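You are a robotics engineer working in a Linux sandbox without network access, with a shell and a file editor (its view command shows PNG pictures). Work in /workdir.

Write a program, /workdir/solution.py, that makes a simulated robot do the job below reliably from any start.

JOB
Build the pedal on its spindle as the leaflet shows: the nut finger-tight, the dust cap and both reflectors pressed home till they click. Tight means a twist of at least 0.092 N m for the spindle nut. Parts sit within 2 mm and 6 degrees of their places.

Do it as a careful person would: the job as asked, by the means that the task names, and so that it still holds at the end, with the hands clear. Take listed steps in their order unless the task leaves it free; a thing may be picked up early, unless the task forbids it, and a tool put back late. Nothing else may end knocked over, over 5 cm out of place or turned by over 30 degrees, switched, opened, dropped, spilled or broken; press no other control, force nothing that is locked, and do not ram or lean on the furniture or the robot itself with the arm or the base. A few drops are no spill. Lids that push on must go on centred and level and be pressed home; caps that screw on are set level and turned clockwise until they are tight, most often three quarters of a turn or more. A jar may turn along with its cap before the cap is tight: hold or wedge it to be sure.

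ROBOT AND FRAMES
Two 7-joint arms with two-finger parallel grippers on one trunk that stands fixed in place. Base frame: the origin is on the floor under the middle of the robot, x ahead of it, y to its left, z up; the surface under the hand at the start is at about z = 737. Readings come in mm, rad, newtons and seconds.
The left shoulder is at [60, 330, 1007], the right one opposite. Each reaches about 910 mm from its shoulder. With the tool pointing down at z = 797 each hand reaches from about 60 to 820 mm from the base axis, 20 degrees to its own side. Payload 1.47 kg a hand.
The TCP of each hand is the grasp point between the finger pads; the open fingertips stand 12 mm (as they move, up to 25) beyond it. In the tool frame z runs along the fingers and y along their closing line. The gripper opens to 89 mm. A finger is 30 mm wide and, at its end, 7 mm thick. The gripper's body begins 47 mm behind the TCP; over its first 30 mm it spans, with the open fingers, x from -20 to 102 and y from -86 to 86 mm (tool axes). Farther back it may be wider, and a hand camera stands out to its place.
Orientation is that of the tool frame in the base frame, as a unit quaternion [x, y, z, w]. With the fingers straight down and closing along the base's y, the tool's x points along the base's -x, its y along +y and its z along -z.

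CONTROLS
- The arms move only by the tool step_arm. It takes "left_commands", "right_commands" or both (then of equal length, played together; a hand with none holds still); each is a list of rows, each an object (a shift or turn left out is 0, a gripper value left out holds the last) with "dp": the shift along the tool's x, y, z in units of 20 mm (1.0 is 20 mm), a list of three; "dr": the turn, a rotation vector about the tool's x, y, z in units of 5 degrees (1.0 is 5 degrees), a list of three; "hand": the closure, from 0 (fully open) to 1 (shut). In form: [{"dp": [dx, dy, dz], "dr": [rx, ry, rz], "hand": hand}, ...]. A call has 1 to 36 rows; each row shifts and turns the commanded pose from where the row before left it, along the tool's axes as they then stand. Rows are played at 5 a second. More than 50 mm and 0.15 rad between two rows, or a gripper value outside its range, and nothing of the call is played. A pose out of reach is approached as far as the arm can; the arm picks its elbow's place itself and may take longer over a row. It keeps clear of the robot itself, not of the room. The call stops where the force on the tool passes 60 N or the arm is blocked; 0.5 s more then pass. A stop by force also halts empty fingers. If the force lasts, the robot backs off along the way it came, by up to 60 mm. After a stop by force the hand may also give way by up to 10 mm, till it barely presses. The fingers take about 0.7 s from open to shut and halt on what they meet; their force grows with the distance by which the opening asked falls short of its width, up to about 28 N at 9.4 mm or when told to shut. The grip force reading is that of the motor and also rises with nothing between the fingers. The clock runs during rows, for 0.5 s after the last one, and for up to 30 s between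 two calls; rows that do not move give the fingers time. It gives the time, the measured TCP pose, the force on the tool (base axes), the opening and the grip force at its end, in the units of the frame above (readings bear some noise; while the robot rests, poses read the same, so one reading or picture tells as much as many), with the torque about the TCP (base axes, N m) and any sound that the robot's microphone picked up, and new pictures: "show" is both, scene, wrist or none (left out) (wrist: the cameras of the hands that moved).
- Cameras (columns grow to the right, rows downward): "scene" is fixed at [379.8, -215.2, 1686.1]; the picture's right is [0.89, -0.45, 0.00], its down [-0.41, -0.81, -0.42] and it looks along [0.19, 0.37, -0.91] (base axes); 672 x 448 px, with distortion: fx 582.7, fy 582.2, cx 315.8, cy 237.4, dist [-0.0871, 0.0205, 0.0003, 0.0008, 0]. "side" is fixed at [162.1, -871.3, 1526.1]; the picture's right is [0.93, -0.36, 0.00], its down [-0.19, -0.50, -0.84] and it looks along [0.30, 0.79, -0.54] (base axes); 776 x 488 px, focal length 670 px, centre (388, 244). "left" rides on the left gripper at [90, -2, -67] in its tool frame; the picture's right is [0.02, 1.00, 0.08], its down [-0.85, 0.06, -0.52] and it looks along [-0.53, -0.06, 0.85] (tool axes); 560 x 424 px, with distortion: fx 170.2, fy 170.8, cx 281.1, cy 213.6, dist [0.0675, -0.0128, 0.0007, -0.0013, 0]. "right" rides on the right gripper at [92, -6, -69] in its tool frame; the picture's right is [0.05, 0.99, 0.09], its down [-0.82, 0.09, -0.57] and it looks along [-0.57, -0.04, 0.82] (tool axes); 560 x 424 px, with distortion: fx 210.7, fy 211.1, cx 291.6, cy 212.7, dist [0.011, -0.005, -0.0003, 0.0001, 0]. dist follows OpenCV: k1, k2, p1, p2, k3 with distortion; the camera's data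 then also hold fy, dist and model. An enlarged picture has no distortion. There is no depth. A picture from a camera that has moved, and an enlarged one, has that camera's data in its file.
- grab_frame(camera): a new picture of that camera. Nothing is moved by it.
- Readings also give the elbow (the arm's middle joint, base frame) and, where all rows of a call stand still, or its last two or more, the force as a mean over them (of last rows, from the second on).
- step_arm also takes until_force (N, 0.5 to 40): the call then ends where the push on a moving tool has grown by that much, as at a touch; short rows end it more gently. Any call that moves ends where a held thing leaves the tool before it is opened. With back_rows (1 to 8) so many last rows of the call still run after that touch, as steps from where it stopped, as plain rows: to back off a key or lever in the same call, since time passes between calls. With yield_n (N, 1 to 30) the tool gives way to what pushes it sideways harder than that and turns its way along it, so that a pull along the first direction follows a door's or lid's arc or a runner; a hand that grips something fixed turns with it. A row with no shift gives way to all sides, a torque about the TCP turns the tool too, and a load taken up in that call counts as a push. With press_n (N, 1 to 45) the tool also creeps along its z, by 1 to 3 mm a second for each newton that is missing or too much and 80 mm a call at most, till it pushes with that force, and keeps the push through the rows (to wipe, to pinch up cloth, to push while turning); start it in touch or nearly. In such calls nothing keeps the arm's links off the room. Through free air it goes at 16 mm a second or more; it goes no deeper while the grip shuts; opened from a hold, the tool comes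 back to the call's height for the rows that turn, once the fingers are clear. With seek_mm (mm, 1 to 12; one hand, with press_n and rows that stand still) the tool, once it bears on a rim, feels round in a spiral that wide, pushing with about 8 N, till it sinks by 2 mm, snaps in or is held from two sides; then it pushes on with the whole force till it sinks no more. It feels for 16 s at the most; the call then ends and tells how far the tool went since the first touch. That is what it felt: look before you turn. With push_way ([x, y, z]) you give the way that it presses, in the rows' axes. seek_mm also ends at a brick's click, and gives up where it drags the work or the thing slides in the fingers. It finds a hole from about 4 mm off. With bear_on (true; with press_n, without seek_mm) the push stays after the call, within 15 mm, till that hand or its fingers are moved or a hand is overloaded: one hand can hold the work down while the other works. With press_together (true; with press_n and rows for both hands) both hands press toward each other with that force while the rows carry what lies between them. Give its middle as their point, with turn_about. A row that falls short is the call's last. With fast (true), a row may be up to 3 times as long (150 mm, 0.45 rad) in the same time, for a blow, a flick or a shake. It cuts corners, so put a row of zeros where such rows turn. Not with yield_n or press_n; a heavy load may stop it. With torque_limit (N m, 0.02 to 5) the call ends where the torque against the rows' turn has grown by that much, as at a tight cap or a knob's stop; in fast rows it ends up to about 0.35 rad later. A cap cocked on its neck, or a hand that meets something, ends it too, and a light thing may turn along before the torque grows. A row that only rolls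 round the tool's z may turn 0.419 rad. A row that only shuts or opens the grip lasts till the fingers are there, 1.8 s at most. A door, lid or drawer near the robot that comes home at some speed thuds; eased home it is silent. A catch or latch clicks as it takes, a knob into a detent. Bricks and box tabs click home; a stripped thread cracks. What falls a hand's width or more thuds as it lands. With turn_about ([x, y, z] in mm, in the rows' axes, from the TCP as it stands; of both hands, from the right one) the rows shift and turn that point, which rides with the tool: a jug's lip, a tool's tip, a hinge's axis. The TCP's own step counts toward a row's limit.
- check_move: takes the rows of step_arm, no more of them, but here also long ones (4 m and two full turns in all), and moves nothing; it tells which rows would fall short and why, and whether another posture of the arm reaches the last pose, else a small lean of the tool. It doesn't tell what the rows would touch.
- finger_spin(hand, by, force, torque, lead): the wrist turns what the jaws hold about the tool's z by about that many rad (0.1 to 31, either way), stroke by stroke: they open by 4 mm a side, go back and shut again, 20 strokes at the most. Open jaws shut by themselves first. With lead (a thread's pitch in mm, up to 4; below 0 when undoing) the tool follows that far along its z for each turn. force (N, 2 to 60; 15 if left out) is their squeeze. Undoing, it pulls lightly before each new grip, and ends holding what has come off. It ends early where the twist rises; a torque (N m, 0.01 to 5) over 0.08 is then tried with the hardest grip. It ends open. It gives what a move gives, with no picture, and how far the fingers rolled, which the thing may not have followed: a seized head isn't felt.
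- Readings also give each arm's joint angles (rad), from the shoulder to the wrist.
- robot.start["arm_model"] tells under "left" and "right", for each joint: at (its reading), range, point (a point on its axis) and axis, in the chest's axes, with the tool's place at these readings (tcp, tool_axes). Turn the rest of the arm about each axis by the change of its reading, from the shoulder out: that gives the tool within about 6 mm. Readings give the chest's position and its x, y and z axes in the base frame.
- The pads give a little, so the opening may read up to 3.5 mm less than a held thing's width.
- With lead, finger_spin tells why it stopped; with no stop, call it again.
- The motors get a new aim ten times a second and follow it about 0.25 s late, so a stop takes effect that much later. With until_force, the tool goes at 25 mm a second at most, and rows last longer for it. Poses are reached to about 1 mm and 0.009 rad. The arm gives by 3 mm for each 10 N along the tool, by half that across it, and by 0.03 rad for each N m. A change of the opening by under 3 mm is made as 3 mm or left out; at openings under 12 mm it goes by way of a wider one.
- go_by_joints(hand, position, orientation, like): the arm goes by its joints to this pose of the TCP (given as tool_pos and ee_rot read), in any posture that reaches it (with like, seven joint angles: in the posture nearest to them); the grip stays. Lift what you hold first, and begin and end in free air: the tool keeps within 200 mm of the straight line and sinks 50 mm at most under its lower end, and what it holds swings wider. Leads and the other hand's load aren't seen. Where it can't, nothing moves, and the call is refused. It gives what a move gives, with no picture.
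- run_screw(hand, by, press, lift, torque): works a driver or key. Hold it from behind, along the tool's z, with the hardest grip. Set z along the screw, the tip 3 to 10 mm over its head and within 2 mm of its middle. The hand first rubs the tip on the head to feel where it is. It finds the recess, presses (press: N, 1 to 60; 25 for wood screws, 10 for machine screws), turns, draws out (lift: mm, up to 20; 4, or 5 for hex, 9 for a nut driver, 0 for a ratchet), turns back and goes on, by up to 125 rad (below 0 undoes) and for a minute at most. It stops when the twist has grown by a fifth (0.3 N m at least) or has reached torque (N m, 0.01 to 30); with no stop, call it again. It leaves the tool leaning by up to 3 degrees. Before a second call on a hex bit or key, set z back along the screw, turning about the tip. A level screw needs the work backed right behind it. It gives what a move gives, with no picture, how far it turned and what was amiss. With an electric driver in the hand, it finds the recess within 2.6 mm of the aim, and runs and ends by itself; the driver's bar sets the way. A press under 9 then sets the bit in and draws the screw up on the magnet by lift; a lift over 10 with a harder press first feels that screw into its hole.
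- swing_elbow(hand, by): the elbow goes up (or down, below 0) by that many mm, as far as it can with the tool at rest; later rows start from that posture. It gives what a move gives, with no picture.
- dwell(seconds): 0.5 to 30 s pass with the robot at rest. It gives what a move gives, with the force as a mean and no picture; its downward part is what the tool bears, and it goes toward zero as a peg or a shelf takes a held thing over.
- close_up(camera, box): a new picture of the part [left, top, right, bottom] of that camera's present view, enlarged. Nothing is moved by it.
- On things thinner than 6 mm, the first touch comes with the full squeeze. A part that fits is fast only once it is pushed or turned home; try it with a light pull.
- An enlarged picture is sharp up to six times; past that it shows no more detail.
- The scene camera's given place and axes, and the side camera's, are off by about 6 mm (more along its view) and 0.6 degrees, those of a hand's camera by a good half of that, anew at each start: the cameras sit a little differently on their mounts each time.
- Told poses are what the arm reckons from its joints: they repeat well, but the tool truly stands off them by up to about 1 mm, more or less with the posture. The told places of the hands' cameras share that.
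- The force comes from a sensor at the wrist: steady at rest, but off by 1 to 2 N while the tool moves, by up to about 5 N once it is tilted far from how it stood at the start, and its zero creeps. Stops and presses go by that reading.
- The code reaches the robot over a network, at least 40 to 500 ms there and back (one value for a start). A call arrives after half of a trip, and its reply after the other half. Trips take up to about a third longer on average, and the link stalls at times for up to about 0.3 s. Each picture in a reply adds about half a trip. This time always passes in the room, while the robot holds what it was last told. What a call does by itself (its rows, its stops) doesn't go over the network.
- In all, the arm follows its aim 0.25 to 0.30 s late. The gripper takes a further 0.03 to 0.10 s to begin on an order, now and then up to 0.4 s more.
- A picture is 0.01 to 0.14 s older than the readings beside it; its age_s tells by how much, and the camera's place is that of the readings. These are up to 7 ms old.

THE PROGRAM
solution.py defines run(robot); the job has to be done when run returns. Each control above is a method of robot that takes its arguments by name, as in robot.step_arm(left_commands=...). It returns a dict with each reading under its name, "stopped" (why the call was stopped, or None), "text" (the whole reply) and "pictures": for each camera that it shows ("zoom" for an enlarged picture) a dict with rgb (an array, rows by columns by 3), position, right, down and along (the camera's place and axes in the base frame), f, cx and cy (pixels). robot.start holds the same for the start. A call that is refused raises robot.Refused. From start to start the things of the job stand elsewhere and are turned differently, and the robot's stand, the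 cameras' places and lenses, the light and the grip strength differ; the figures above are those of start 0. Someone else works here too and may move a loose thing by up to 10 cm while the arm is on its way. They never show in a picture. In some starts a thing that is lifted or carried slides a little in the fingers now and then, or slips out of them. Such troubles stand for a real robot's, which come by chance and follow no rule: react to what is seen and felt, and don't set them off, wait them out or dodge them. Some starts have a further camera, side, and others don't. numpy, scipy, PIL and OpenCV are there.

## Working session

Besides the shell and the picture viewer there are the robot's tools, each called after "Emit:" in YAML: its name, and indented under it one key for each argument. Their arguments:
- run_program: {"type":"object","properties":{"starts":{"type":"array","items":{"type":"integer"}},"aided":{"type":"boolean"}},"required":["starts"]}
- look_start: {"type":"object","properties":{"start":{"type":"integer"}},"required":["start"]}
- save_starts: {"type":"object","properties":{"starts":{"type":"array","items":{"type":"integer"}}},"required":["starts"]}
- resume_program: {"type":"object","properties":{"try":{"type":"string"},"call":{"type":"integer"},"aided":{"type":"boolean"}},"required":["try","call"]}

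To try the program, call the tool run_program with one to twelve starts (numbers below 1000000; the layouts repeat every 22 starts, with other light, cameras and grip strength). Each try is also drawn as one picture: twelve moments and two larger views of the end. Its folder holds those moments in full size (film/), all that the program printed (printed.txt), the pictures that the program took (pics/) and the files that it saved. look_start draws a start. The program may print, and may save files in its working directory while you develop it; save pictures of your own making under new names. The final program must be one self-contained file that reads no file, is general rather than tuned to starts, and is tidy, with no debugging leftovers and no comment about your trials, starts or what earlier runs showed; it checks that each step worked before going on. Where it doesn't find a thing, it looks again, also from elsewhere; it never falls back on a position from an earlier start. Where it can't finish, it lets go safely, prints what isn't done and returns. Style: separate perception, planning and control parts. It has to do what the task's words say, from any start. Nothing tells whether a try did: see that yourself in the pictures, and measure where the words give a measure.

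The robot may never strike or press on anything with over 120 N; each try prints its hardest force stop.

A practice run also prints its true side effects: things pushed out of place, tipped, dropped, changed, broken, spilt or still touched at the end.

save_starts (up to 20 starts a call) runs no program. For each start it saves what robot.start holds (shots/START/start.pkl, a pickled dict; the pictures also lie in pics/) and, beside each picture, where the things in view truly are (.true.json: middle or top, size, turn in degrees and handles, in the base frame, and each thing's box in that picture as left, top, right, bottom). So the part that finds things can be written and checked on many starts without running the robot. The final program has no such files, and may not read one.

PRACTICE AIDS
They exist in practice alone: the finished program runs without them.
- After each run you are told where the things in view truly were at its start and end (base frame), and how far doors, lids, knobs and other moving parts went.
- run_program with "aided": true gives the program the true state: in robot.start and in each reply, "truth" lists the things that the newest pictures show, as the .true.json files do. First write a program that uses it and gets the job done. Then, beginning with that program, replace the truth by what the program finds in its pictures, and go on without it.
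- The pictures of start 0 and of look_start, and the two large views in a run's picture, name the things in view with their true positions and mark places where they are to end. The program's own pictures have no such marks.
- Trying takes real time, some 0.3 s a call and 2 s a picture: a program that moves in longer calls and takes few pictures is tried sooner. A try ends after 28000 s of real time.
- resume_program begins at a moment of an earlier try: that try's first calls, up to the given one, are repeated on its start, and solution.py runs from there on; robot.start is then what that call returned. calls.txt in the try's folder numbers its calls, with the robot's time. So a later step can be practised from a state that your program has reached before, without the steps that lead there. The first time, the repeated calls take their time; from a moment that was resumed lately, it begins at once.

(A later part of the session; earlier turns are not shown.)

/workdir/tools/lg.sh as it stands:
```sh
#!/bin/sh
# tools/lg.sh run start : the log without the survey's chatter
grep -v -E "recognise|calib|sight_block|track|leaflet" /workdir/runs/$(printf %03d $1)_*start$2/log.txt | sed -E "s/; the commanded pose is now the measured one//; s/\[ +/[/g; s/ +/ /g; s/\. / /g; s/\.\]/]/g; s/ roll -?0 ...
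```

```bash
cd /workdir && cat tools/build.sh tools/lq.sh tools/lf.sh dev/log.py && tools/build.sh dev/log.py && ls runs | tail -15
```

```text
#!/bin/sh
# usage: tools/build.sh [extra dev files...]
cd /workdir && cat src/*.py "$@" > solution.py && python3 -m py_compile solution.py && wc -l solution.py
#!/bin/sh
# tools/lq.sh run start from to : the log between two robot times, without match scores
/workdir/tools/lg.sh $1 $2 | awk -v a=${3:-0} -v b=${4:-99999} '$1>=a && $1<=b' | sed -E 's/ [0-9]+:-?[01]\.[0-9][0-9]//g; s/ t[0-9]+\.[0-9]//g; s/ g0\.[0-9]+\/[01]\.[0-9]+//g' | sed -E 's/: the force on the tool changed[^]]*/ touch/; s/ =-?[01]\.[0-9]+//g' | cut -c1-${W:-280}
#!/bin/sh
# tools/lf.sh run start from to : the full log between two robot times
awk -F'[]/]' -v a=$3 -v b=$4 '$3>=a && $3<=b' /workdir/runs/$(printf %03d $1)_start$2/log.txt | sed -E 's/^\[[0-9]+\/[0-9]+\/([0-9]+)\]/\1/; s/ +/ /g; s/: the force on the tool changed[^]]*/ touch/; s/ roll -?0//g; s/ tilt 0.0//g; s/(h [0-9]+\.[0-9])[0-9]+/\1/' | grep -v "not reached" | cut -c1-${W:-230}

# ---- dev logging (not part of the final program) ----
import time, pickle, sys
from PIL import Image
np.set_printoptions(precision=2, suppress=True, linewidth=220)
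_T0=time.time(); _W=[None]; _N=[0]; _LOG=open('log.txt','w')
def _p(*a):
    w=_W[0]; print(f"[{time.time()-_T0:.0f}/{time.process_time():.0f}/{w.arm.reply['time_s'] if w else 0:.0f}]",*a,file=_LOG,flush=True)
def _pose(P): return 'None' if P is None else f"{place(P)} yaw {heading(P[:3,0]):.1f} tilt {tilt(P):.1f}"
def _tool(P): return f"{place(P).round(0)} face {heading(np.cross(UP,P[:3,1])*-1):.0f} lean {np.degrees(np.arcsin(P[2,0])):.0f} roll {np.degrees(np.arcsin(P[2,1])):.0f}"
def _wrap(owner,name,after=None,before=None):
    f=owner[name] if isinstance(owner,dict) else getattr(owner,name)
    def g(*a,**k):
        if before: before(*a,**k)
        r=f(*a,**k)
        if after: after(r,*a,**k)
        return r
    if isinstance(owner,dict): owner[name]=g
    else: setattr(owner,name,g)
_G=globals(); _SC=[]; _LAST={}
_wrap(Worker,'__init__',lambda r,s,robot:_W.__setitem__(0,s))
def _look(v,s,points):
    _N[0]+=1; v.n=_N[0]
    pickle.dump(dict(jpg=cv2.imencode('.png',v.rgb.astype(np.uint8))[1],f=v.focal,c=v.centre,pose=v.pose,tool=s.arm.pose,width=s.arm.width,side=s.arm.side,
      held=s.part and (s.part.name,s.grip.frame),
      scene=s.scene and dict(block=s.scene.block,board=s.scene.board,scale=s.scene.scale,leaflet=s.scene.leaflet,parts=[(p.pose,p.mounted) for p in s.scene.parts])),open(f'v{v.n:03d}.pkl','wb'))
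_wrap(Worker,'look',_look)
def _mark(v,shape,pose,sc):
    w=_W[0]; name=next((p.name for p in w.scene.parts if p.shape is shape),'block') if w.scene else 'block0'
    _LAST.setdefault(v.n,{})[name]=(pose,sc); pickle.dump(_LAST,open('fits.pkl','wb'))
_wrap(_G,'match',lambda r,v,shape,*a,**k:(_SC.append(f'v{v.n}:{r[0]:.2f}'),_mark(v,shape,r[1],r[0])))
_wrap(_G,'measure',lambda r,vs,shape,*a,**k:(_SC.append(f'={r[0]:.2f} t{tilt(r[1]):.1f}'),[_mark(v,shape,r[1],r[0]) for v in vs]))
def _sc():
    s=' '.join(_SC); _SC.clear(); return s
def _truth(name):
    w=_W[0]; key={'seal':'pedal seal','red bearing':'red sealed','green bearing':'green sealed','body':'pedal body','nut':'spindle nut','first reflector':'reflector','second reflector':'reflector'}.get(name,name)
    return [(t['centre'],t['yaw'],t['tilt']) for t in _TR[0] if key in t['name']] or ''
_TR=[[]]
_wrap(_G,'camera_error',lambda r,s:_p('calib',round(r[0],2),place(r[1]@s[0][0].pose)-s[0][0].eye,rotation_vector(r[1])))
_wrap(_G,'sight_block',lambda r,*a:_p('sight_block',a[1],_sc()))
_wrap(_G,'size_block',lambda r,*a:_p('size_block',_pose(r[0]),round(r[1],4),_truth('block')))
_wrap(_G,'track_board',lambda r,v,sc:_p('track',_pose(sc.board),_pose(sc.block),_sc()))
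_wrap(_G,'find_leaflet',lambda r,v,sc:_p('leaflet',f'v{v.n}',_pose(r)))
_wrap(_G,'recognise',lambda r,v,sc,part,pt:_p('recognise',part.name,pt,'->',round(r[0],2),_pose(r[1]),_sc(),_truth(part.name)))
_wrap(_G,'measure_loose',lambda r,v,sc,part:_p('loose',part.name,r,part.middle,_pose(part.pose),'table',round(sc.table,1),_sc(),_truth(part.name)))
_wrap(_G,'measure_fixture',lambda r,v,sc:_p('fixture',r,_pose(sc.block),('body '+_pose(inverse(sc.block@sc.body.seat.home)@sc.body.pose)) if sc.body.mounted else '',_sc()))
_wrap(_G,'measure_mounted',lambda r,v,sc,part:_p('mounted',part.name,r,_pose(inverse(sc.home(part))@part.pose),'high',round(heading(-part.pose[:3,2])),_sc(),_truth(part.name)))
_wrap(_G,'measure_held',lambda r,v,tool,part,e,*a:_p('held',*(('None',) if r is None else ('d(tool)',place(r)-place(e),'rot',rotation_vector(r@inverse(e)))),_sc()))
def _plan(kind):
    return lambda r,s,part,*a,**k:_p(kind,part.name,None if r is None else f"{r.side} cost {r.cost:.1f} w {r.grip.width:.0f} "+(f"pick {_tool(part.pose@r.grip.frame)} " if kind=='transfer' and len(a)<2 else '')+f"end {_tool(r.end)} h {r.height} foot {place(inverse(r.grip.frame))}")
for _k in('transfer','touch'): _wrap(Planner,_k,_plan(_k))
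_PR=[None]
def _note(r,s,control,**k):
    reply=s.reply
    ex=[l[:200] for l in reply['text'].split('\n') if l and not l.startswith(('left_','right_','chest','time_s','left joints','right joints','stops so far','hardest press'))]
    if _PR[0] is not None:
        F=s.force-_PR[0][1]; _PR[0][2].append((f"{_PR[0][0]-s.measured[2,3]:.1f}:{F[2]:.0f}({F[0]:.0f},{F[1]:.0f})"+(lambda d:f">{d:.1f}" if abs(d)>=1.5 else "")(dot(place(s.measured)-place(_PR[0][3]),np.cross(UP,_PR[0][3][:3,1])))).replace('-0,','0,').replace('-0)','0)').replace('(0,0)','').replace(':-0',':0')+(str(ex) if ex else ''))
    elif ex and not _SW[0]: _p('   reply',s.side,ex,_tool(s.measured),'w',s.width,'F',s.force)
_wrap(Arm,'call',_note)
_SW=[0]; _EL=[0]
_wrap(Arm,'raise_elbow',lambda r,s:_SW.__setitem__(0,0),lambda s:_SW.__setitem__(0,1))
def _elb(r,s,c,**k):
    e=s.reply['left_elbow'][1]
    if e>410 and abs(e-_EL[-1])>12: _p('ELBOW',s.reply['left_elbow'],np.degrees(s.reply['left_joint angles']).round(0),_tool(s.pose),list(k)[-1]); _EL.append(e)
    _EL[0]=max(_EL[0],e)
_EL.append(0); _wrap(Arm,'call',_elb)
_wrap(Arm,'unwind',lambda r,s,p:_p('UNWIND',s.side,s.joints.round(0)))
_wrap(_G,'gauge',lambda r,v,sc,p:_SC.append(f'g{sc.gauged[-1]:.3f}/{sc.scale:.3f}'))
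def _pb(s,*a,**k): _PR[0]=(s.pose[2,3],s.force,[],s.pose)
def _pa(name):
    def f(r,s,*a,**k):
        L=_PR[0][2]; _PR[0]=None
        L=[x for i,x in enumerate(L) if not x.endswith(':0') or i==len(L)-1]
        _p(name,np.round(a[:3],1) if name=='press' else '',r if not isinstance(r,float) else round(r,1),' '.join(L),'w',s.width)
    return f
for _k in('press','work_free','is_held_down'): _wrap(Arm,_k,_pa(_k),_pb)
_wrap(Arm,'can_play',lambda r,s,p:r or _p('cannot play',_CM[0]))
_wrap(Arm,'reached',lambda r,s,p,t:r or _p('not reached',place(s.measured)-place(p),rotation_vector(inverse(p)@s.measured)))
_wrap(Setback,'__init__',lambda r,s,*a:_p('SETBACK',*a))
_CM=['']
class _Spy:
    def __init__(s,r): s.r=r
    def __getattr__(s,n):
        f=getattr(s.r,n)
        if n in('start','Refused'): return f
        def g(**k):
            r=f(**k)
            if 'truth' in r and n in('close_up','grab_frame'): _TR[0]=r['truth']
            if n=='check_move': _CM[0]=r['text'][:250]
            return r
        return g
_run=run
def run(robot):
    try: _run(_Spy(robot))
    finally: print('real',round(time.time()-_T0),'cpu',round(time.process_time()),'views',_N[0],'elbow',_EL[0])
2279 solution.py
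039_start123
039_start141
039_start97
040_start114
040_start126
040_start128
040_start134
040_start135
040_start137
040_start138
040_start139
040_start140
040_start143
040_start145
040_start97
```

```bash
cd /workdir && for s in 140 143 128; do echo == $s; grep -n SETBACK runs/040_start$s/log.txt; done
```

```text
== 140
91:[792/69/665] SETBACK the spindle did not show where it was
== 143
143:[1183/117/1111] SETBACK it could not be taken from where it was last seen
151:[1214/126/1124] SETBACK it could not be taken from where it was last seen
== 128
136:[1261/106/1090] SETBACK it could not be taken from where it was last seen
```

```bash
cd /workdir && tools/lf.sh 40 140 640 720; echo; tools/lf.sh 40 143 1080 1180; echo; tools/lf.sh 40 128 1060 1140
```

```text
643 press [85.5 8. 4. ] 82.4 74.0:2 74.2:7>1.8 82.2:0(1,-2) 82.5:4(0,-2) 82.4:9(-1,-1) 82.3:1(2,-1)>1.8 w 31.5
646 touch body right cost 0.8 w 0 end [622. -89. 898.] face -176 lean -0 h None foot [ 0. 0. 110.16]
655 fixture False [621.91 -89.13 748.29] yaw 4.3 body [0.39 1.42 2.08] yaw 59.7 v46:0.83 v47:0.84 =0.81 t0.2 v46:0.37 v47:0.47 =0.41 t0.5 v46:0.37 v47:0.47 =0.41 t0.2
665 track [620.26 -87.89 748.29] yaw 4.3 [621.19 -87.89 748.29] yaw 4.4 v48:0.86 v48:0.81
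665 SETBACK the spindle did not show where it was
665 touch body right cost 0.7 w 0 end [621. -88. 898.] face -161 lean -0 h None foot [ 0. 0. 110.16]
674 fixture True [621.6 -88.83 748.02] yaw 4.3 body [-3.86 -1.06 1.89] yaw 60.3 v49:0.87 v50:0.86 =0.84 t0.2 v49:0.52 v50:0.51 =0.49 t0.3 v49:0.58 v50:0.42 =0.52 t0.6
674 touch body right cost 0.7 w 0 end [622. -89. 898.] face -161 lean -0 h None foot [ 0. 0. 110.16]
696 press [11.9 14. 3.5] 3.8 3.4:5(-1,-1)>1.9 3.5:9(-1,-1)>2.3 3.8:14(-2,0)>2.9 3.8:14(-2,0)>3.1 3.4:2(0,-1)>3.9 w 13.7
707 press [12.1 30. 3.5] 4.8 3.9:5(-1,0)>1.7 4.1:8(-1,0)>2.4 4.0:14(-1,-1)>3.2 4.1:17(-2,-1)>3.7 4.5:21(-2,0)>3.7 4.8:24(-3,-1)>4.0 4.6:2(-1,0)>4.6 w 13.7
719 fixture True [621.63 -88.65 748.28] yaw 4.3 body [-1.24 -0.1 1.08] yaw 60.0 v51:0.83 v52:0.89 =0.85 t0.2 v51:0.72 v52:0.71 =0.77 t1.2 g0.988/0.987
719 touch body right cost 1.1 w 31 end [620. -89. 879.] face -120 lean -0 h None foot [ 0. -0. 89.84]

1089 fixture True [607.78 20.14 759.11] yaw -18.8 body [ 0. -0. 0.] yaw 90.0 v73:0.79 v74:0.71 =0.69 t0.2 v73:0.75 v74:0.78 =0.77 t0.1 g0.973/0.973
1089 transfer nut left cost 23.1 w 14 pick [594. 99. 802.] face -103 lean -37 roll -1 end [601. 28. 915.] face 131 lean 52 h 7.3 foot [-16.67 0. 26.51]
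1111 loose nut False [588.38 74.83 791.09] [587.4 70.54 791.09] yaw 167.1 tilt 90.0 table 747.4 v75:0.21 v76:0.30 =0.15 t89.5 
1111 SETBACK it could not be taken from where it was last seen
1124 track [605.97 20.36 759.11] yaw -18.9 [607.25 20.84 759.11] yaw -18.9 v77:0.84 v77:0.49
1124 recognise nut [769.2 90.95 762.43] -> 0.57 [767.71 89.15 759.11] yaw 20.8 v82:0.58 v82:0.57 
1124 recognise nut [684.4 -96.65 762.43] -> 0.64 [ 667.55 -104.85 765.49] yaw 71.2 tilt 90.0 v83:0.62 v83:0.64 v83:0.29 v83:0.31 
1124 recognise nut [758.8 82.15 762.43] -> 0.56 [767.74 89.18 759.11] yaw 20.8 v84:0.57 v84:0.56 v84:0.52 v84:0.57 
1124 recognise nut [472.8 126.95 762.43] -> 0.51 [475.6 135.54 754.38] yaw 1.0 tilt 90.0 v85:0.43 v85:0.51 v85:0.57 v85:0.57 
1124 transfer nut None
1124 SETBACK it could not be taken from where it was last seen
1142 track [605.73 20.96 759.11] yaw -18.9 [607.94 20.76 759.11] yaw -18.8 v86:0.82 v86:0.48
1142 recognise nut [770. 86.76 762.43] -> 0.7 [767.99 89.65 759.11] yaw 19.7 v91:0.68 v91:0.70 
1142 recognise nut [574.4 224.36 762.43] -> 0.45 [572.28 220.95 765.6 ] yaw 71.6 tilt 90.0 v92:0.43 v92:0.45 v92:0.42 v92:0.45 
1142 recognise nut [805.2 149.96 762.43] -> 0.36 [798.35 142.33 765.68] yaw 160.4 tilt 90.0 v93:0.34 v93:0.36 v93:0.32 v93:0.30 
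1142 recognise nut [ 685.2 -100.04 762.43] -> 0.29 [667.81 -99.89 765.69] yaw 80.1 tilt 90.0 v94:0.23 v94:0.29 v94:0.31 v94:0.43 
1142 transfer nut left cost 4.0 w 13 pick [769. 89. 787.] face 140 lean 15 end [609. 20. 914.] face 146 lean 15 h 7.3 foot [-8.2 -0. 26.65]
1166 loose nut True [768.27 88.08 763.23] [768.27 88.08 758.83] yaw 20.8 table 747.1 v95:0.76 v96:0.81 =0.78 t0.5 
1166 transfer nut left cost 3.9 w 13 pick [769. 87. 787.] face 141 lean 15 end [609. 19. 914.] face 146 lean 15 h 7.3 foot [-8.2 -0. 26.65]
1179 work_free True -11.7:0 w 12.8
1179 transfer nut left cost 0.5 w 13 end [609. 19. 914.] face 146 lean 15 h 7.3 foot [-8.2 -0. 26.65]

1061 reply left ['fingers rolled: 8.535', 'strokes: 5', 'stopped: the twist at the wrist rose to the torque asked for'] [638. 86. 890.] face 85 lean 0 w 20.1 F [ 0.5 -0.4 0.7]
1071 fixture True [637.7 86.53 746.23] yaw -7.5 body [0. 0. 0.] yaw 90.3 v69:0.79 v70:0.61 =0.72 t0.4 v69:0.74 v70:0.73 =0.71 t0.3 g0.955/0.953
1071 mounted nut True [-0.14 -0.31 0.43] yaw 38.0 tilt 1.0 high -155 v69:0.77 v70:0.80 =0.76 t1.0 
1071 transfer dust cap left cost 1.1 w 31 pick [ 577. -146. 761.] face 141 lean 5 end [637. 87. 885.] face 143 lean 5 h 0.9 foot [-0.77 -0. 25.83]
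1090 loose dust cap False [ 578.65 -146.98 744.69] [ 578.65 -146.98 734.76] yaw 5.7 table 734.8 v71:0.01 v72:0.03 =-0.00 t0.9 v71:0.01 v72:0.03 =-0.00 t178.5 
1090 SETBACK it could not be taken from where it was last seen
1101 track [639.23 86.16 746.23] yaw -7.5 [639.87 86.5 746.23] yaw -7.5 v73:0.95 v73:0.48
1101 recognise dust cap [ 520.8 -121.02 749.79] -> 0.91 [ 517.19 -130. 734.79] yaw 4.7 v78:0.91 v78:0.91 v78:0.78 
1101 transfer dust cap left cost 1.0 w 31 pick [ 517. -130. 761.] face 140 lean -0 end [640. 86. 885.] face 158 lean -0 h 0.9 foot [ 0. -0. 25.87]
1119 loose dust cap True [ 515.25 -130.24 744.68] [ 515.25 -130.24 734.75] yaw -3.7 table 734.7 v79:0.86 v80:0.89 =0.83 t0.2 v79:0.63 v80:0.68 =0.62 t179.9 
1119 transfer dust cap left cost 1.0 w 31 pick [ 515. -130. 761.] face 131 lean -0 end [638. 86. 885.] face 158 lean -0 h 0.9 foot [ 0. -0. 25.87]
1135 work_free True -11.3:0 w 30.7
1135 transfer dust cap left cost 0.0 w 31 end [638. 86. 885.] face 158 lean -0 h 0.9 foot [ 0. -0. 25.87]
```

Emit:
run_program:
  starts: [146,147,149,151,154,155,158,163,164,166,167,176]

```text
start 146: the program ran to its end; ended at 1072 s after 735 calls; force stops 0; side effects: none; picture: runs/041_start146/film.png
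truly, at the start (base frame, mm): pedal seal middle [553.0, 98.0, 762.0], turned -81.0 degrees; red sealed bearing middle [595.0, -168.0, 763.0], turned -64.0 degrees; pedal body middle [660.0, 202.0, 780.0], turned 178.0 degrees; green sealed bearing middle [617.0, 108.0, 764.0], turned -96.0 degrees; spindle nut middle [659.0, -232.0, 746.0], turned 76.0 degrees; dust cap middle [787.0, 26.0, 752.0], turned 96.0 degrees; pedal reflector middle [715.0, -100.0, 777.0], turned 116.0 degrees; pedal reflector middle [764.0, -129.0, 777.0], turned 111.0 degrees; spindle block middle [624.0, -27.0, 814.0], turned -81.0 degrees; pedal board middle [652.0, -23.0, 754.0], turned -81.0 degrees
truly, at the end (base frame, mm): pedal seal middle [628.0, -27.0, 792.0], turned -81.0 degrees; red sealed bearing middle [628.0, -27.0, 796.0], turned -54.0 degrees; pedal body middle [628.0, -27.0, 829.0], turned 98.0 degrees; green sealed bearing middle [628.0, -27.0, 863.0], turned -108.0 degrees; spindle nut middle [628.0, -27.0, 871.0], turned 63.0 degrees; dust cap middle [628.0, -27.0, 872.0], turned 113.0 degrees; pedal reflector middle [623.0, 11.0, 832.0], turned 99.0 degrees; pedal reflector middle [634.0, -65.0, 832.0], turned 98.0 degrees
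seal: fitted
red bearing: fitted
body: fitted
green bearing: fitted
nut: fitted
dust cap: fitted
first reflector: fitted
second reflector: fitted
real 1235 cpu 148 views 104 elbow 369.1

start 147: the program ran to its end; ended at 1511 s after 913 calls; force stops 0; side effects: none; picture: runs/041_start147/film.png
truly, at the start (base frame, mm): pedal seal middle [567.0, -205.0, 771.0], turned 58.0 degrees; red sealed bearing middle [618.0, 88.0, 772.0], turned -73.0 degrees; pedal body middle [731.0, 135.0, 802.0], turned 134.0 degrees; green sealed bearing middle [551.0, 84.0, 772.0], turned -87.0 degrees; spindle nut middle [807.0, -15.0, 753.0], turned 7.0 degrees; dust cap middle [523.0, 41.0, 771.0], turned -33.0 degrees; pedal reflector middle [724.0, -140.0, 787.0], turned 89.0 degrees; pedal reflector middle [743.0, -211.0, 787.0], turned 78.0 degrees; spindle block middle [614.0, -57.0, 827.0], turned -87.0 degrees; pedal board middle [644.0, -55.0, 762.0], turned -87.0 degrees
truly, at the end (base frame, mm): pedal seal middle [607.0, -63.0, 803.0], turned 118.0 degrees; red sealed bearing middle [607.0, -63.0, 808.0], turned -62.0 degrees; pedal body middle [607.0, -62.0, 842.0], turned 92.0 degrees; green sealed bearing middle [607.0, -62.0, 880.0], turned -101.0 degrees; spindle nut middle [607.0, -62.0, 889.0], turned -28.0 degrees; dust cap middle [607.0, -63.0, 889.0], turned -70.0 degrees; pedal reflector middle [609.0, -104.0, 845.0], turned 92.0 degrees; pedal reflector middle [605.0, -21.0, 846.0], turned 93.0 degrees
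seal: fitted
red bearing: fitted
body: fitted
green bearing: fitted
nut: it could not be taken from where it was last seen
nut: it could not be taken from where it was last seen
nut: fitted
dust cap: fitted
first reflector: it did not go on
first reflector: fitted
second reflector: fitted
real 1848 cpu 170 views 132 elbow 404.0

start 149: the program ran to its end; ended at 1481 s after 1012 calls; force stops 0; side effects: none; picture: runs/041_start149/film.png
truly, at the start (base frame, mm): pedal seal middle [646.0, 109.0, 755.0], turned 100.0 degrees; red sealed bearing middle [711.0, 99.0, 756.0], turned -109.0 degrees; pedal body middle [548.0, 107.0, 774.0], turned 100.0 degrees; green sealed bearing middle [585.0, -164.0, 757.0], turned -107.0 degrees; spindle nut middle [778.0, 98.0, 750.0], turned -72.0 degrees; dust cap middle [711.0, -278.0, 744.0], turned 80.0 degrees; pedal reflector middle [731.0, -145.0, 771.0], turned 92.0 degrees; pedal reflector middle [742.0, -222.0, 771.0], turned 92.0 degrees; spindle block middle [667.0, -38.0, 810.0], turned -102.0 degrees; pedal board middle [696.0, -44.0, 747.0], turned -102.0 degrees
truly, at the end (base frame, mm): pedal seal middle [670.0, -36.0, 786.0], turned 91.0 degrees; red sealed bearing middle [670.0, -36.0, 791.0], turned -94.0 degrees; pedal body middle [670.0, -36.0, 825.0], turned 78.0 degrees; green sealed bearing middle [670.0, -37.0, 861.0], turned -93.0 degrees; spindle nut middle [670.0, -36.0, 869.0], turned -146.0 degrees; dust cap middle [670.0, -36.0, 870.0], turned 68.0 degrees; pedal reflector middle [662.0, -76.0, 828.0], turned 75.0 degrees; pedal reflector middle [679.0, 3.0, 828.0], turned 79.0 degrees
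seal: fitted
red bearing: fitted
body: fitted
green bearing: fitted
nut: it could not be taken from where it was last seen
nut: fitted
dust cap: fitted
first reflector: fitted
second reflector: fitted
real 1755 cpu 179 views 138 elbow 448.1

start 151: the program ran to its end; ended at 610 s after 492 calls; force stops 0; side effects: none; picture: runs/041_start151/film.png
truly, at the start (base frame, mm): pedal seal middle [574.0, -113.0, 758.0], turned -88.0 degrees; red sealed bearing middle [599.0, 155.0, 759.0], turned 73.0 degrees; pedal body middle [639.0, -127.0, 787.0], turned 160.0 degrees; green sealed bearing middle [665.0, 149.0, 760.0], turned -96.0 degrees; spindle nut middle [571.0, 47.0, 753.0], turned 160.0 degrees; dust cap middle [825.0, -181.0, 748.0], turned -125.0 degrees; pedal reflector middle [715.0, -111.0, 773.0], turned 77.0 degrees; pedal reflector middle [741.0, -114.0, 773.0], turned 93.0 degrees; spindle block middle [638.0, 17.0, 811.0], turned -96.0 degrees; pedal board middle [666.0, 14.0, 750.0], turned -96.0 degrees
truly, at the end (base frame, mm): pedal seal middle [640.0, 18.0, 788.0], turned -66.0 degrees; red sealed bearing middle [640.0, 18.0, 793.0], turned 73.0 degrees; pedal body middle [636.0, 110.0, 764.0], turned 173.0 degrees; green sealed bearing middle [667.0, 151.0, 760.0], turned -92.0 degrees; spindle nut middle [572.0, 48.0, 753.0], turned 160.0 degrees; dust cap middle [825.0, -181.0, 748.0], turned -125.0 degrees; pedal reflector middle [717.0, -110.0, 773.0], turned 77.0 degrees; pedal reflector middle [743.0, -113.0, 773.0], turned 92.0 degrees
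seal: fitted
red bearing: fitted
body: the spindle did not show where it was
body: the spindle did not show where it was
body: the spindle did not show where it was
body: the spindle did not show where it was
body: the spindle did not show where it was
Stopped, as the body could not be fitted. Not done: body, green bearing, nut, dust cap, first reflector, second reflector.
real 752 cpu 94 views 60 elbow 374.0

start 154: the program ran to its end; ended at 1426 s after 997 calls; force stops 0; side effects: none; picture: runs/041_start154/film.png
truly, at the start (base frame, mm): pedal seal middle [530.0, 157.0, 759.0], turned 93.0 degrees; red sealed bearing middle [603.0, 165.0, 760.0], turned 95.0 degrees; pedal body middle [442.0, 0.0, 753.0], turned -89.0 degrees; green sealed bearing middle [560.0, -131.0, 761.0], turned 94.0 degrees; spindle nut middle [530.0, -115.0, 754.0], turned -59.0 degrees; dust cap middle [640.0, 265.0, 748.0], turned -144.0 degrees; pedal reflector middle [696.0, -73.0, 775.0], turned 80.0 degrees; pedal reflector middle [741.0, -105.0, 775.0], turned -92.0 degrees; spindle block middle [600.0, 19.0, 815.0], turned -84.0 degrees; pedal board middle [630.0, 22.0, 750.0], turned -84.0 degrees
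truly, at the end (base frame, mm): pedal seal middle [602.0, 20.0, 791.0], turned 91.0 degrees; red sealed bearing middle [602.0, 20.0, 796.0], turned 105.0 degrees; pedal body middle [602.0, 20.0, 831.0], turned 96.0 degrees; green sealed bearing middle [602.0, 20.0, 868.0], turned 155.0 degrees; spindle nut middle [602.0, 20.0, 877.0], turned -25.0 degrees; dust cap middle [602.0, 20.0, 877.0], turned -155.0 degrees; pedal reflector middle [598.0, 62.0, 834.0], turned 96.0 degrees; pedal reflector middle [606.0, -21.0, 834.0], turned -85.0 degrees
seal: fitted
red bearing: fitted
body: fitted
green bearing: fitted
nut: fitted
dust cap: fitted
first reflector: fitted
second reflector: fitted
real 1655 cpu 157 views 115 elbow 435.0

start 155: the program ran to its end; ended at 1264 s after 805 calls; force stops 0; side effects: none; picture: runs/041_start155/film.png
truly, at the start (base frame, mm): pedal seal middle [574.0, -111.0, 765.0], turned 91.0 degrees; red sealed bearing middle [621.0, 176.0, 766.0], turned 74.0 degrees; pedal body middle [524.0, 180.0, 784.0], turned 14.0 degrees; green sealed bearing middle [689.0, 165.0, 767.0], turned -83.0 degrees; spindle nut middle [784.0, -34.0, 760.0], turned -89.0 degrees; dust cap middle [508.0, -80.0, 754.0], turned -70.0 degrees; pedal reflector middle [736.0, -107.0, 781.0], turned 90.0 degrees; pedal reflector middle [741.0, -152.0, 781.0], turned 83.0 degrees; spindle block middle [651.0, 24.0, 822.0], turned -99.0 degrees; pedal board middle [681.0, 20.0, 756.0], turned -99.0 degrees
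truly, at the end (base frame, mm): pedal seal middle [652.0, 25.0, 797.0], turned 130.0 degrees; red sealed bearing middle [652.0, 25.0, 802.0], turned 72.0 degrees; pedal body middle [652.0, 25.0, 837.0], turned 78.0 degrees; green sealed bearing middle [652.0, 25.0, 875.0], turned -84.0 degrees; spindle nut middle [652.0, 25.0, 883.0], turned -166.0 degrees; dust cap middle [652.0, 25.0, 884.0], turned -43.0 degrees; pedal reflector middle [660.0, 66.0, 840.0], turned 79.0 degrees; pedal reflector middle [643.0, -16.0, 840.0], turned 78.0 degrees
seal: fitted
red bearing: fitted
body: fitted
green bearing: fitted
nut: fitted
dust cap: fitted
first reflector: fitted
second reflector: fitted
real 1426 cpu 151 views 103 elbow 409.9

start 158: the program ran to its end; ended at 1465 s after 947 calls; force stops 0; side effects: none; picture: runs/041_start158/film.png
truly, at the start (base frame, mm): pedal seal middle [573.0, 102.0, 755.0], turned 98.0 degrees; red sealed bearing middle [642.0, 99.0, 756.0], turned 65.0 degrees; pedal body middle [817.0, 153.0, 750.0], turned -73.0 degrees; green sealed bearing middle [559.0, -178.0, 757.0], turned 89.0 degrees; spindle nut middle [648.0, -135.0, 750.0], turned -100.0 degrees; dust cap middle [644.0, 140.0, 756.0], turned 137.0 degrees; pedal reflector middle [730.0, -159.0, 771.0], turned 82.0 degrees; pedal reflector middle [716.0, -207.0, 771.0], turned 113.0 degrees; spindle block middle [619.0, -41.0, 810.0], turned -93.0 degrees; pedal board middle [647.0, -42.0, 747.0], turned -93.0 degrees
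truly, at the end (base frame, mm): pedal seal middle [621.0, -40.0, 786.0], turned 95.0 degrees; red sealed bearing middle [621.0, -40.0, 791.0], turned 52.0 degrees; pedal body middle [621.0, -40.0, 825.0], turned -94.0 degrees; green sealed bearing middle [621.0, -40.0, 861.0], turned 85.0 degrees; spindle nut middle [621.0, -40.0, 869.0], turned 144.0 degrees; dust cap middle [621.0, -40.0, 869.0], turned 102.0 degrees; pedal reflector middle [618.0, -80.0, 828.0], turned 86.0 degrees; pedal reflector middle [624.0, 0.0, 828.0], turned 86.0 degrees
seal: fitted
red bearing: fitted
body: fitted
green bearing: fitted
nut: fitted
dust cap: fitted
first reflector: fitted
second reflector: fitted
real 1707 cpu 184 views 113 elbow 388.0

start 163: the program ran to its end; ended at 1455 s after 876 calls; force stops 0; side effects: none; picture: runs/041_start163/film.png
truly, at the start (base frame, mm): pedal seal middle [590.0, 107.0, 752.0], turned 96.0 degrees; red sealed bearing middle [589.0, -162.0, 753.0], turned -89.0 degrees; pedal body middle [669.0, 207.0, 769.0], turned -129.0 degrees; green sealed bearing middle [655.0, 108.0, 753.0], turned -89.0 degrees; spindle nut middle [504.0, 133.0, 735.0], turned -42.0 degrees; dust cap middle [851.0, 64.0, 745.0], turned 136.0 degrees; pedal reflector middle [738.0, -100.0, 766.0], turned -94.0 degrees; pedal reflector middle [732.0, -189.0, 766.0], turned 83.0 degrees; spindle block middle [641.0, -27.0, 804.0], turned -90.0 degrees; pedal board middle [669.0, -27.0, 743.0], turned -90.0 degrees
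truly, at the end (base frame, mm): pedal seal middle [644.0, -26.0, 781.0], turned 82.0 degrees; red sealed bearing middle [644.0, -27.0, 786.0], turned -101.0 degrees; pedal body middle [644.0, -27.0, 819.0], turned -90.0 degrees; green sealed bearing middle [644.0, -27.0, 854.0], turned -122.0 degrees; spindle nut middle [644.0, -27.0, 861.0], turned 77.0 degrees; dust cap middle [644.0, -27.0, 862.0], turned 112.0 degrees; pedal reflector middle [643.0, -66.0, 821.0], turned -90.0 degrees; pedal reflector middle [644.0, 12.0, 822.0], turned 90.0 degrees
seal: fitted
red bearing: fitted
body: fitted
green bearing: fitted
nut: fitted
dust cap: the dust cap is not in the fingers
dust cap: fitted
first reflector: fitted
second reflector: fitted
real 1575 cpu 180 views 122 elbow 452.2

start 164: the program ran to its end; ended at 1294 s after 817 calls; force stops 0; side effects: none; picture: runs/041_start164/film.png
truly, at the start (base frame, mm): pedal seal middle [549.0, 208.0, 759.0], turned 81.0 degrees; red sealed bearing middle [546.0, -75.0, 760.0], turned 89.0 degrees; pedal body middle [456.0, 24.0, 755.0], turned -34.0 degrees; green sealed bearing middle [618.0, 209.0, 761.0], turned -95.0 degrees; spindle nut middle [537.0, -184.0, 742.0], turned 121.0 degrees; dust cap middle [640.0, 176.0, 760.0], turned -145.0 degrees; pedal reflector middle [715.0, -12.0, 775.0], turned 98.0 degrees; pedal reflector middle [711.0, -64.0, 775.0], turned 113.0 degrees; spindle block middle [602.0, 66.0, 815.0], turned -91.0 degrees; pedal board middle [631.0, 66.0, 750.0], turned -91.0 degrees
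truly, at the end (base frame, mm): pedal seal middle [604.0, 64.0, 790.0], turned 67.0 degrees; red sealed bearing middle [604.0, 64.0, 795.0], turned 103.0 degrees; pedal body middle [604.0, 64.0, 830.0], turned 90.0 degrees; green sealed bearing middle [604.0, 64.0, 867.0], turned -97.0 degrees; spindle nut middle [604.0, 64.0, 875.0], turned -16.0 degrees; dust cap middle [604.0, 64.0, 875.0], turned 158.0 degrees; pedal reflector middle [604.0, 23.0, 833.0], turned 88.0 degrees; pedal reflector middle [605.0, 105.0, 833.0], turned 90.0 degrees
seal: fitted
red bearing: fitted
body: the body is not in the fingers
body: fitted
green bearing: fitted
nut: fitted
dust cap: fitted
first reflector: fitted
second reflector: fitted
real 1432 cpu 163 views 120 elbow 501.0

start 166: the program ran to its end; ended at 1172 s after 790 calls; force stops 0; side effects: none; picture: runs/041_start166/film.png
truly, at the start (base frame, mm): pedal seal middle [600.0, 175.0, 755.0], turned -101.0 degrees; red sealed bearing middle [666.0, 163.0, 756.0], turned -83.0 degrees; pedal body middle [757.0, 168.0, 786.0], turned 48.0 degrees; green sealed bearing middle [547.0, -107.0, 757.0], turned -116.0 degrees; spindle nut middle [699.0, 119.0, 750.0], turned -111.0 degrees; dust cap middle [628.0, -154.0, 756.0], turned -167.0 degrees; pedal reflector middle [696.0, -95.0, 771.0], turned 96.0 degrees; pedal reflector middle [688.0, -146.0, 771.0], turned -91.0 degrees; spindle block middle [627.0, 24.0, 811.0], turned -101.0 degrees
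truly, at the end (base frame, mm): pedal seal middle [628.0, 23.0, 787.0], turned -61.0 degrees; red sealed bearing middle [628.0, 23.0, 792.0], turned -78.0 degrees; pedal body middle [628.0, 23.0, 827.0], turned -100.0 degrees; green sealed bearing middle [628.0, 24.0, 864.0], turned -80.0 degrees; spindle nut middle [628.0, 23.0, 872.0], turned -103.0 degrees; dust cap middle [628.0, 24.0, 873.0], turned -169.0 degrees; pedal reflector middle [635.0, 64.0, 830.0], turned 81.0 degrees; pedal reflector middle [620.0, -17.0, 830.0], turned -101.0 degrees
seal: fitted
red bearing: fitted
body: fitted
green bearing: it did not come away in the fingers
green bearing: it did not come away in the fingers
green bearing: it has turned in the fingers
green bearing: fitted
nut: fitted
dust cap: fitted
first reflector: fitted
second reflector: fitted
real 1434 cpu 166 views 108 elbow 434.2

start 167: the program ran to its end; ended at 1588 s after 1064 calls; force stops 0; side effects: none; picture: runs/041_start167/film.png
truly, at the start (base frame, mm): pedal seal middle [561.0, 174.0, 756.0], turned -97.0 degrees; red sealed bearing middle [527.0, -110.0, 757.0], turned -80.0 degrees; pedal body middle [752.0, 247.0, 750.0], turned 136.0 degrees; green sealed bearing middle [630.0, 166.0, 757.0], turned -74.0 degrees; spindle nut middle [782.0, 21.0, 739.0], turned -115.0 degrees; dust cap middle [547.0, 119.0, 756.0], turned 20.0 degrees; pedal reflector middle [692.0, -76.0, 772.0], turned 76.0 degrees; pedal reflector middle [677.0, -108.0, 772.0], turned 65.0 degrees; spindle block middle [598.0, 26.0, 812.0], turned -97.0 degrees
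truly, at the end (base frame, mm): pedal seal middle [599.0, 26.0, 788.0], turned -117.0 degrees; red sealed bearing middle [599.0, 26.0, 793.0], turned -61.0 degrees; pedal body middle [599.0, 27.0, 827.0], turned 84.0 degrees; green sealed bearing middle [599.0, 26.0, 864.0], turned -72.0 degrees; spindle nut middle [599.0, 26.0, 873.0], turned -52.0 degrees; dust cap middle [599.0, 27.0, 873.0], turned 52.0 degrees; pedal reflector middle [594.0, -14.0, 831.0], turned 83.0 degrees; pedal reflector middle [604.0, 68.0, 830.0], turned 85.0 degrees
seal: fitted
red bearing: fitted
body: fitted
green bearing: fitted
nut: it did not come away in the fingers
nut: it could not be taken from where it was last seen
nut: fitted
dust cap: fitted
first reflector: fitted
second reflector: fitted
real 1729 cpu 206 views 127 elbow 445.8

start 176: the program ran to its end; ended at 1719 s after 1216 calls; force stops 0; side effects: none; picture: runs/041_start176/film.png
truly, at the start (base frame, mm): pedal seal middle [530.0, 157.0, 759.0], turned 93.0 degrees; red sealed bearing middle [603.0, 165.0, 760.0], turned 95.0 degrees; pedal body middle [441.0, -13.0, 753.0], turned -90.0 degrees; green sealed bearing middle [560.0, -131.0, 761.0], turned 94.0 degrees; spindle nut middle [530.0, -115.0, 754.0], turned -59.0 degrees; dust cap middle [640.0, 265.0, 748.0], turned -144.0 degrees; pedal reflector middle [696.0, -73.0, 775.0], turned 80.0 degrees; pedal reflector middle [741.0, -105.0, 775.0], turned -92.0 degrees; spindle block middle [600.0, 19.0, 815.0], turned -84.0 degrees; pedal board middle [630.0, 22.0, 750.0], turned -84.0 degrees
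truly, at the end (base frame, mm): pedal seal middle [601.0, 22.0, 791.0], turned 93.0 degrees; red sealed bearing middle [601.0, 22.0, 796.0], turned 104.0 degrees; pedal body middle [600.0, 22.0, 831.0], turned 98.0 degrees; green sealed bearing middle [600.0, 22.0, 868.0], turned 107.0 degrees; spindle nut middle [600.0, 22.0, 877.0], turned -25.0 degrees; dust cap middle [600.0, 23.0, 877.0], turned -173.0 degrees; pedal reflector middle [595.0, 63.0, 834.0], turned 98.0 degrees; pedal reflector middle [606.0, -19.0, 834.0], turned 96.0 degrees
seal: fitted
red bearing: fitted
body: fitted
green bearing: fitted
nut: fitted
dust cap: fitted
first reflector: it did not go on
first reflector: it did not go on
first reflector: the first reflector is not in the fingers
first reflector: the first reflector is not in the fingers
first reflector: it could not be taken from where it was last seen
first reflector: fitted
second reflector: fitted
real 2202 cpu 216 views 166 elbow 382.2
```

```bash
cd /workdir && cp -r src src_041.bak && tools/lf.sh 41 151 400 620
```

```text
418 work_free True -4.1:-1 -8.0:0 w 29.6
418 transfer body right cost 0.3 w 29 end [639. 17. 872.] face -152 lean 5 h 0.0 foot [-5.94 0. 84.99]
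424 fixture True [639.95 17.87 750.24] yaw -5.6 v40:0.83 v41:0.80 =0.76 t0.2
424 held d(tool) [-0.13 0.36 0.48] rot [-0.32 0.13 0.02] v42:0.73
428 held d(tool) [ 0.68 -2.47 -0.58] rot [ 0.14 0.53 -0.18] v43:0.30 v43:0.38
434 press [9. 5. 1.8] 9.2 8.1:0 w 29.3
452 press [79.7 8. 4. ] 70.6 52.0:0(0,-1) 56.1:0(0,1) 70.6:2 70.6:7(-2,-1) 70.6:9(-1,-1) 70.5:1 w 29.3
454 touch body right cost 1.3 w 0 end [647. 21. 894.] face -156 lean 10 h None foot [-26.37 0. 103.67]
460 fixture True [639.95 17.68 749.69] yaw -5.6 body [ 1.39 -3.81 8.23] yaw -160.7 v44:0.80 v45:0.81 =0.80 t0.3 v44:0.67 v45:0.70 =0.67 t0.3 g0.927/0.924
460 touch body right cost 1.3 w 0 end [647. 21. 894.] face -156 lean 10 h None foot [-26.37 0. 103.67]
478 press [18.2 14. 3.5] 4.5 2.9:1 3.1:4 3.5:8(-1,0) 4.2:11(-2,1) 4.4:14(-1,1) 4.5:16(-2,0) 3.2:2 w 12.9
493 press [17.7 22. 3.5] 12.4 2.5:2 10.8:4(-1,0) 11.3:7(-1,-1) 11.5:10(-2,-2) 11.9:14(-1,-1) 11.7:17(-1,-2)>1.5 12.1:21(-2,-1) 12.4:23(-2,-2)>1.8 10.9:2>1.6 w 12.5
505 press [ 9.3 30. 3.5] 5.4 2.4:2 2.5:5(-1,-1) 2.7:9(-1,-1) 2.6:13(-2,-1) 2.7:17(-2,-2) 2.9:20(-2,-2) 3.1:23(-2,-2) 3.6:26(-2,-3) 5.4:27(0,-1)>2.1 5.4:31(-2,-1)>2.1 4.9:0(1,1)>2.5 w 12.9
516 fixture False [639.95 17.68 749.69] yaw -5.6 body [ 1.39 -3.81 8.23] yaw -160.7 v46:0.84 v47:0.82 =0.78 t0.0 v46:0.03 v47:0.03 =-0.00 t0.1 v46:0.05 v47:0.06 =0.00 t0.0
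526 track [640.63 17.84 749.69] yaw -5.6 [641.11 17.72 749.69] yaw -5.3 v48:0.90 v48:0.83
526 SETBACK the spindle did not show where it was
526 touch body right cost 1.3 w 0 end [648. 21. 894.] face -155 lean 10 h None foot [-26.37 0. 103.67]
534 fixture False [641.11 17.72 749.69] yaw -5.3 body [ 1.39 -3.81 8.23] yaw -160.7 v49:0.80 v50:0.81 =0.74 t0.1 v49:0.04 v50:0.03 =-0.00 t0.0 v49:0.05 v50:0.08 =-0.03 t0.1
545 track [640.26 17.86 749.69] yaw -5.6 [640.77 17.75 749.69] yaw -5.3 v51:0.90 v51:0.83
545 SETBACK the spindle did not show where it was
545 touch body right cost 1.3 w 0 end [648. 21. 894.] face -155 lean 10 h None foot [-26.37 0. 103.67]
554 fixture False [640.77 17.75 749.69] yaw -5.3 body [ 1.39 -3.81 8.23] yaw -160.7 v52:0.82 v53:0.82 =0.68 t0.2 v52:0.04 v53:0.03 =-0.01 t0.1 v52:0.05 v53:0.03 =-0.03 t0.0
564 track [640.7 17.87 749.69] yaw -5.6 [641.25 17.7 749.69] yaw -5.3 v54:0.90 v54:0.82
564 SETBACK the spindle did not show where it was
564 touch body right cost 1.3 w 0 end [648. 21. 894.] face -155 lean 10 h None foot [-26.37 0. 103.67]
574 fixture False [641.25 17.7 749.69] yaw -5.3 body [ 1.39 -3.81 8.23] yaw -160.7 v55:0.80 v56:0.80 =0.77 t0.2 v55:0.01 v56:0.06 =0.00 t0.0 v55:0.04 v56:0.08 =0.02 t0.1
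583 track [640.39 17.93 749.69] yaw -5.6 [640.95 17.73 749.69] yaw -5.3 v57:0.90 v57:0.81
583 SETBACK the spindle did not show where it was
583 touch body right cost 1.3 w 0 end [648. 21. 894.] face -155 lean 10 h None foot [-26.37 0. 103.67]
592 fixture False [640.95 17.73 749.69] yaw -5.3 body [ 1.39 -3.81 8.23] yaw -160.7 v58:0.82 v59:0.82 =0.77 t0.1 v58:0.04 v59:0.07 =0.03 t0.0 v58:0.04 v59:0.06 =-0.01 t0.1
601 track [640.57 18.23 749.69] yaw -5.6 [641.15 17.98 749.69] yaw -5.3 v60:0.90 v60:0.81
601 SETBACK the spindle did not show where it was
601 SETBACK the body could not be fitted
```

```bash
cd /workdir && cat src/30_vision.py
```

```text
# ---------------------------------------------------------------------------------------------
# Perception: matching shapes to pictures
# ---------------------------------------------------------------------------------------------

class View:
    """A picture without distortion, the pose of its camera, and the (shape, pose) of each finger in it."""

    def __init__(self, picture, pose, blockers=()):
        self.rgb = picture["rgb"].astype(np.float32)
        self.size = np.array(self.rgb.shape[1::-1])
        self.focal, self.centre = picture["f"], np.array([picture["cx"], picture["cy"]]) - 0.5
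        self.pose, self.blockers = pose, list(blockers)
        self.fields = {}

    @property
    def eye(self):
        return place(self.pose)

    def grain(self, points):
        """The size of a pixel at these points."""
        return np.maximum((points - self.eye) @ self.pose[:3, 2], 1.0) / self.focal

    def project(self, points):
        return ((points - self.eye) @ self.pose[:3, :2]) / self.grain(points)[..., None] + self.centre

    def cast(self, pixels, point, normal=UP):
        """Where the rays through these pixels meet a plane."""
        rays = (pixels - self.centre) / self.focal @ self.pose[:3, :2].T + self.pose[:3, 2]
        return self.eye + rays * ((point - self.eye) @ normal / (rays @ normal))[..., None]

    def shows(self, points):
        pixels = self.project(points)
        return ((pixels > 3) & (pixels < self.size - 4)).all(-1)

    def edge_field(self, shrink):
        """Edges of the shrunk picture as complex numbers: twice their direction, and a strength up to 1."""
        if shrink not in self.fields:
            small = cv2.resize(self.rgb, None, fx=1 / shrink, fy=1 / shrink, interpolation=cv2.INTER_AREA)
            small = 22 * np.sqrt(cv2.GaussianBlur(small, (0, 0), 0.5 + 0.5 / shrink) + 10)
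            slope = (cv2.Scharr(small, -1, 1, 0) + 1j * cv2.Scharr(small, -1, 0, 1)) / 32
            field = (slope ** 2).sum(-1)
            self.fields[shrink] = (field / (abs(field) + 25)).astype(np.complex64)
        return self.fields[shrink]


def sample(image, pixels):
    pixels = np.asarray(pixels, np.float32)
    return cv2.remap(image, pixels[..., 0], pixels[..., 1], cv2.INTER_LINEAR, borderMode=cv2.BORDER_REPLICATE)


def unblocked(view, points, blockers=()):
    """Which points are in the picture and not behind one of the blockers, each a (shape, pose)."""
    seen = view.shows(points)
    for shape, pose in [*view.blockers, *blockers]:
        back = inverse(pose)
        seen[seen] = ~shape.hides(apply(back, points[seen]), apply(back, view.eye))
    return seen


class Trace:
    """The edges that a shape in a given pose should show in one view."""

    def __init__(self, view, shape, pose, blockers=()):
        points, tangents, contour = shape.outline(apply(inverse(pose), view.eye))
        points = apply(pose, points)
        seen = unblocked(view, points, blockers)
        self.view, self.points, self.tangents = view, points[seen], tangents[seen] @ pose[:3, :3].T
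        foreshortening = length(np.cross(unit(self.tangents), unit(self.points - view.eye)))
        self.weights = np.where(contour[seen], 1.0, 0.5) * foreshortening

    def drawn(self, motion=np.eye(4)):
        """The moved points, their pixels and the edges' normals in the picture."""
        points = apply(motion, self.points)
        pixels = self.view.project(points)
        along = self.view.project(apply(motion, self.points + 0.1 * self.tangents)) - pixels
        return points, pixels, unit(along[:, ::-1] * [1, -1])

    def best_shift(self, shrink, reach):
        """How well the edges agree with the picture (up to 1) at the best shift within reach, in pixels."""
        if len(self.points) < 8:
            return 0.0, np.zeros(2)
        some = np.linspace(0, len(self.points) - 1, min(len(self.points), 200)).astype(int)
        _, pixels, normals = self.drawn()
        cols, rows = ((pixels[some] + 0.5) / shrink).astype(int).T
        steps = int(np.ceil(reach / shrink))
        field = np.pad(self.view.edge_field(shrink), (steps, steps + 1))
        windows = np.lib.stride_tricks.sliding_window_view(field, (2 * steps + 1,) * 2)[rows, cols]
        expected = self.weights[some] * (normals[some] @ [1, -1j]) ** 2 / self.weights[some].sum()
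        scores = np.einsum("i,ijk->jk", expected.astype(np.complex64), windows).real
        row, col = np.unravel_index(scores.argmax(), scores.shape)
        return float(scores[row, col]), (np.array([col, row]) - steps) * shrink

    def gaps(self, motion, reach):
        """For each moved point: itself, the way across its edge, the mm to the picture's edge, and a weight."""
        points, pixels, normals = self.drawn(motion)
        grain = self.view.grain(points)
        step, ticks = max(reach / np.median(grain) / 8, 0.35), np.arange(-9, 10)
        image = cv2.GaussianBlur(self.view.rgb, (0, 0), max(0.6, 0.7 * step))
        line = pixels[:, None] + step * ticks[:, None] * normals[:, None]
        colours = sum(sample(image, line + side * normals[:, None, ::-1] * [1, -1]) for side in (-2, 0, 2)) / 3
        slope = length(colours[:, 2:] - colours[:, :-2]) / (2 * step)
        before, here, after = slope[:, :-2], slope[:, 1:-1], slope[:, 2:]
        peaks = here * ((here >= after) & (here > before))
        best = np.arange(len(points)), np.argmax(np.sqrt(peaks) * np.exp(-0.5 * (ticks[2:-2] / 6) ** 2), 1)
        between = 0.5 * (before - after)[best] / np.minimum((before - 2 * here + after)[best], -1e-6)
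        gaps = (ticks[2:-2][best[1]] + np.clip(between, -0.5, 0.5)) * step * grain
        strength = (peaks[best] * max(1.0, step)) ** 2
        weights = self.weights * strength / (strength + 9) / (1 + (gaps / (2.8 * step * grain)) ** 2) ** 2
        across = normals @ self.view.pose[:3, :2].T
        across -= np.outer(dot(normals, pixels - self.view.centre) / self.view.focal, self.view.pose[:3, 2])
        return points, across, gaps, weights / (0.025 + 1.6 * grain ** 2)


def fit(traces, pivot, spread, reach):
    """The motion that lays the traces on the pictures' edges, found within about reach mm.

    The spread tells how far it may go: shifts along and turns about the pivot's axes, and growth.
    """
    spread, values = np.append(spread, [1e-6] * (7 - len(spread))), np.zeros(7)
    traces = [trace for trace in traces if len(trace.points) >= 8]
    motion, back = np.eye(4), inverse(pivot)
    for now in np.geomspace(reach, 0.25, 7) if traces else ():
        points, across, gaps, weights = map(np.concatenate, zip(*[trace.gaps(motion, now) for trace in traces]))
        points, across = apply(back, points) - values[:3], across @ pivot[:3, :3]
        slopes = np.column_stack([across, np.radians(np.cross(points, across)), dot(points, across)]) * spread
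        normal = slopes.T @ (slopes * weights[:, None]) + np.eye(7)
        values += spread * np.linalg.solve(normal, slopes.T @ (weights * gaps) - values / spread)
        motion = pivot @ nudge(values) @ grown(1 + values[6]) @ back
    return motion


def agreement(view, shape, pose, blockers=()):
    """How well the picture shows the shape in just this pose, from about 0 to 1."""
    shrink = max(1, round(0.3 / view.grain(apply(pose, shape.middle))))
    return Trace(view, shape, pose, blockers).best_shift(shrink, 0)[0]


def refine(views, shape, pose, spread, reach, blockers=(), axes=np.eye(4)):
    """The pose that fits these views best, starting from one that is nearly right."""
    for now in (reach, min(reach, 0.6)):
        pivot = placed(axes, apply(pose, shape.middle))
        pose = fit([Trace(view, shape, pose, blockers) for view in views], pivot, spread, now) @ pose
    return pose


def match(view, shape, guesses, radius, spread, blockers=(), axes=np.eye(4), level=True):
    """Slides each guess up to radius mm, level or across the view, and refines the best: (agreement, pose)."""
    found = []
    for guess in guesses:
        middle = apply(guess, shape.middle)
        grain = view.grain(middle)
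        shrink = max(1, round(np.clip(shape.radius / 32, 0.45, 5) / grain))
        score, offset = Trace(view, shape, guess, blockers).best_shift(shrink, radius / grain)
        target = view.cast(view.project(middle) + offset, middle, UP if level else unit(middle - view.eye))
        found.append((score, shift(*target - middle) @ guess, 2.2 * shrink * grain))
    poses = [refine([view], shape, pose, spread, reach, blockers, axes)
             for _, pose, reach in sorted(found, key=lambda entry: -entry[0])[:3]]
    return best_of((agreement(view, shape, pose, blockers), pose) for pose in poses)


def camera_error(sightings):
    """The motion that takes a hand camera from its told pose to its true one, in the tool frame.

    Each sighting is a view in the tool frame and the pose of a finger that it shows.
    """
    rows, wanted = [], []
    for view, pose in sightings:
        trace = Trace(view, finger_shape(), pose)
        middle = trace.points.mean(0)
        grain = view.grain(middle)
        _, offset = trace.best_shift(max(1, round(0.8 / grain)), 11 / grain)
        seen = view.cast(view.project(middle) + offset, middle, unit(middle - view.eye))
        rows.append(np.eye(3) - np.outer(*[unit(seen - view.eye)] * 2))
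        wanted.append(rows[-1] @ (seen - middle))
    motion = shift(*np.linalg.lstsq(np.vstack(rows), np.concatenate(wanted), rcond=None)[0])
    for reach in (2.0, 0.6):
        traces = [Trace(view, finger_shape(), motion @ pose) for view, pose in sightings]
        motion = fit(traces, traces[0].view.pose, [4, 4, 4, 0.2, 0.2, 0.2], reach) @ motion
    return min(agreement(view, finger_shape(), motion @ pose) for view, pose in sightings), inverse(motion)
```

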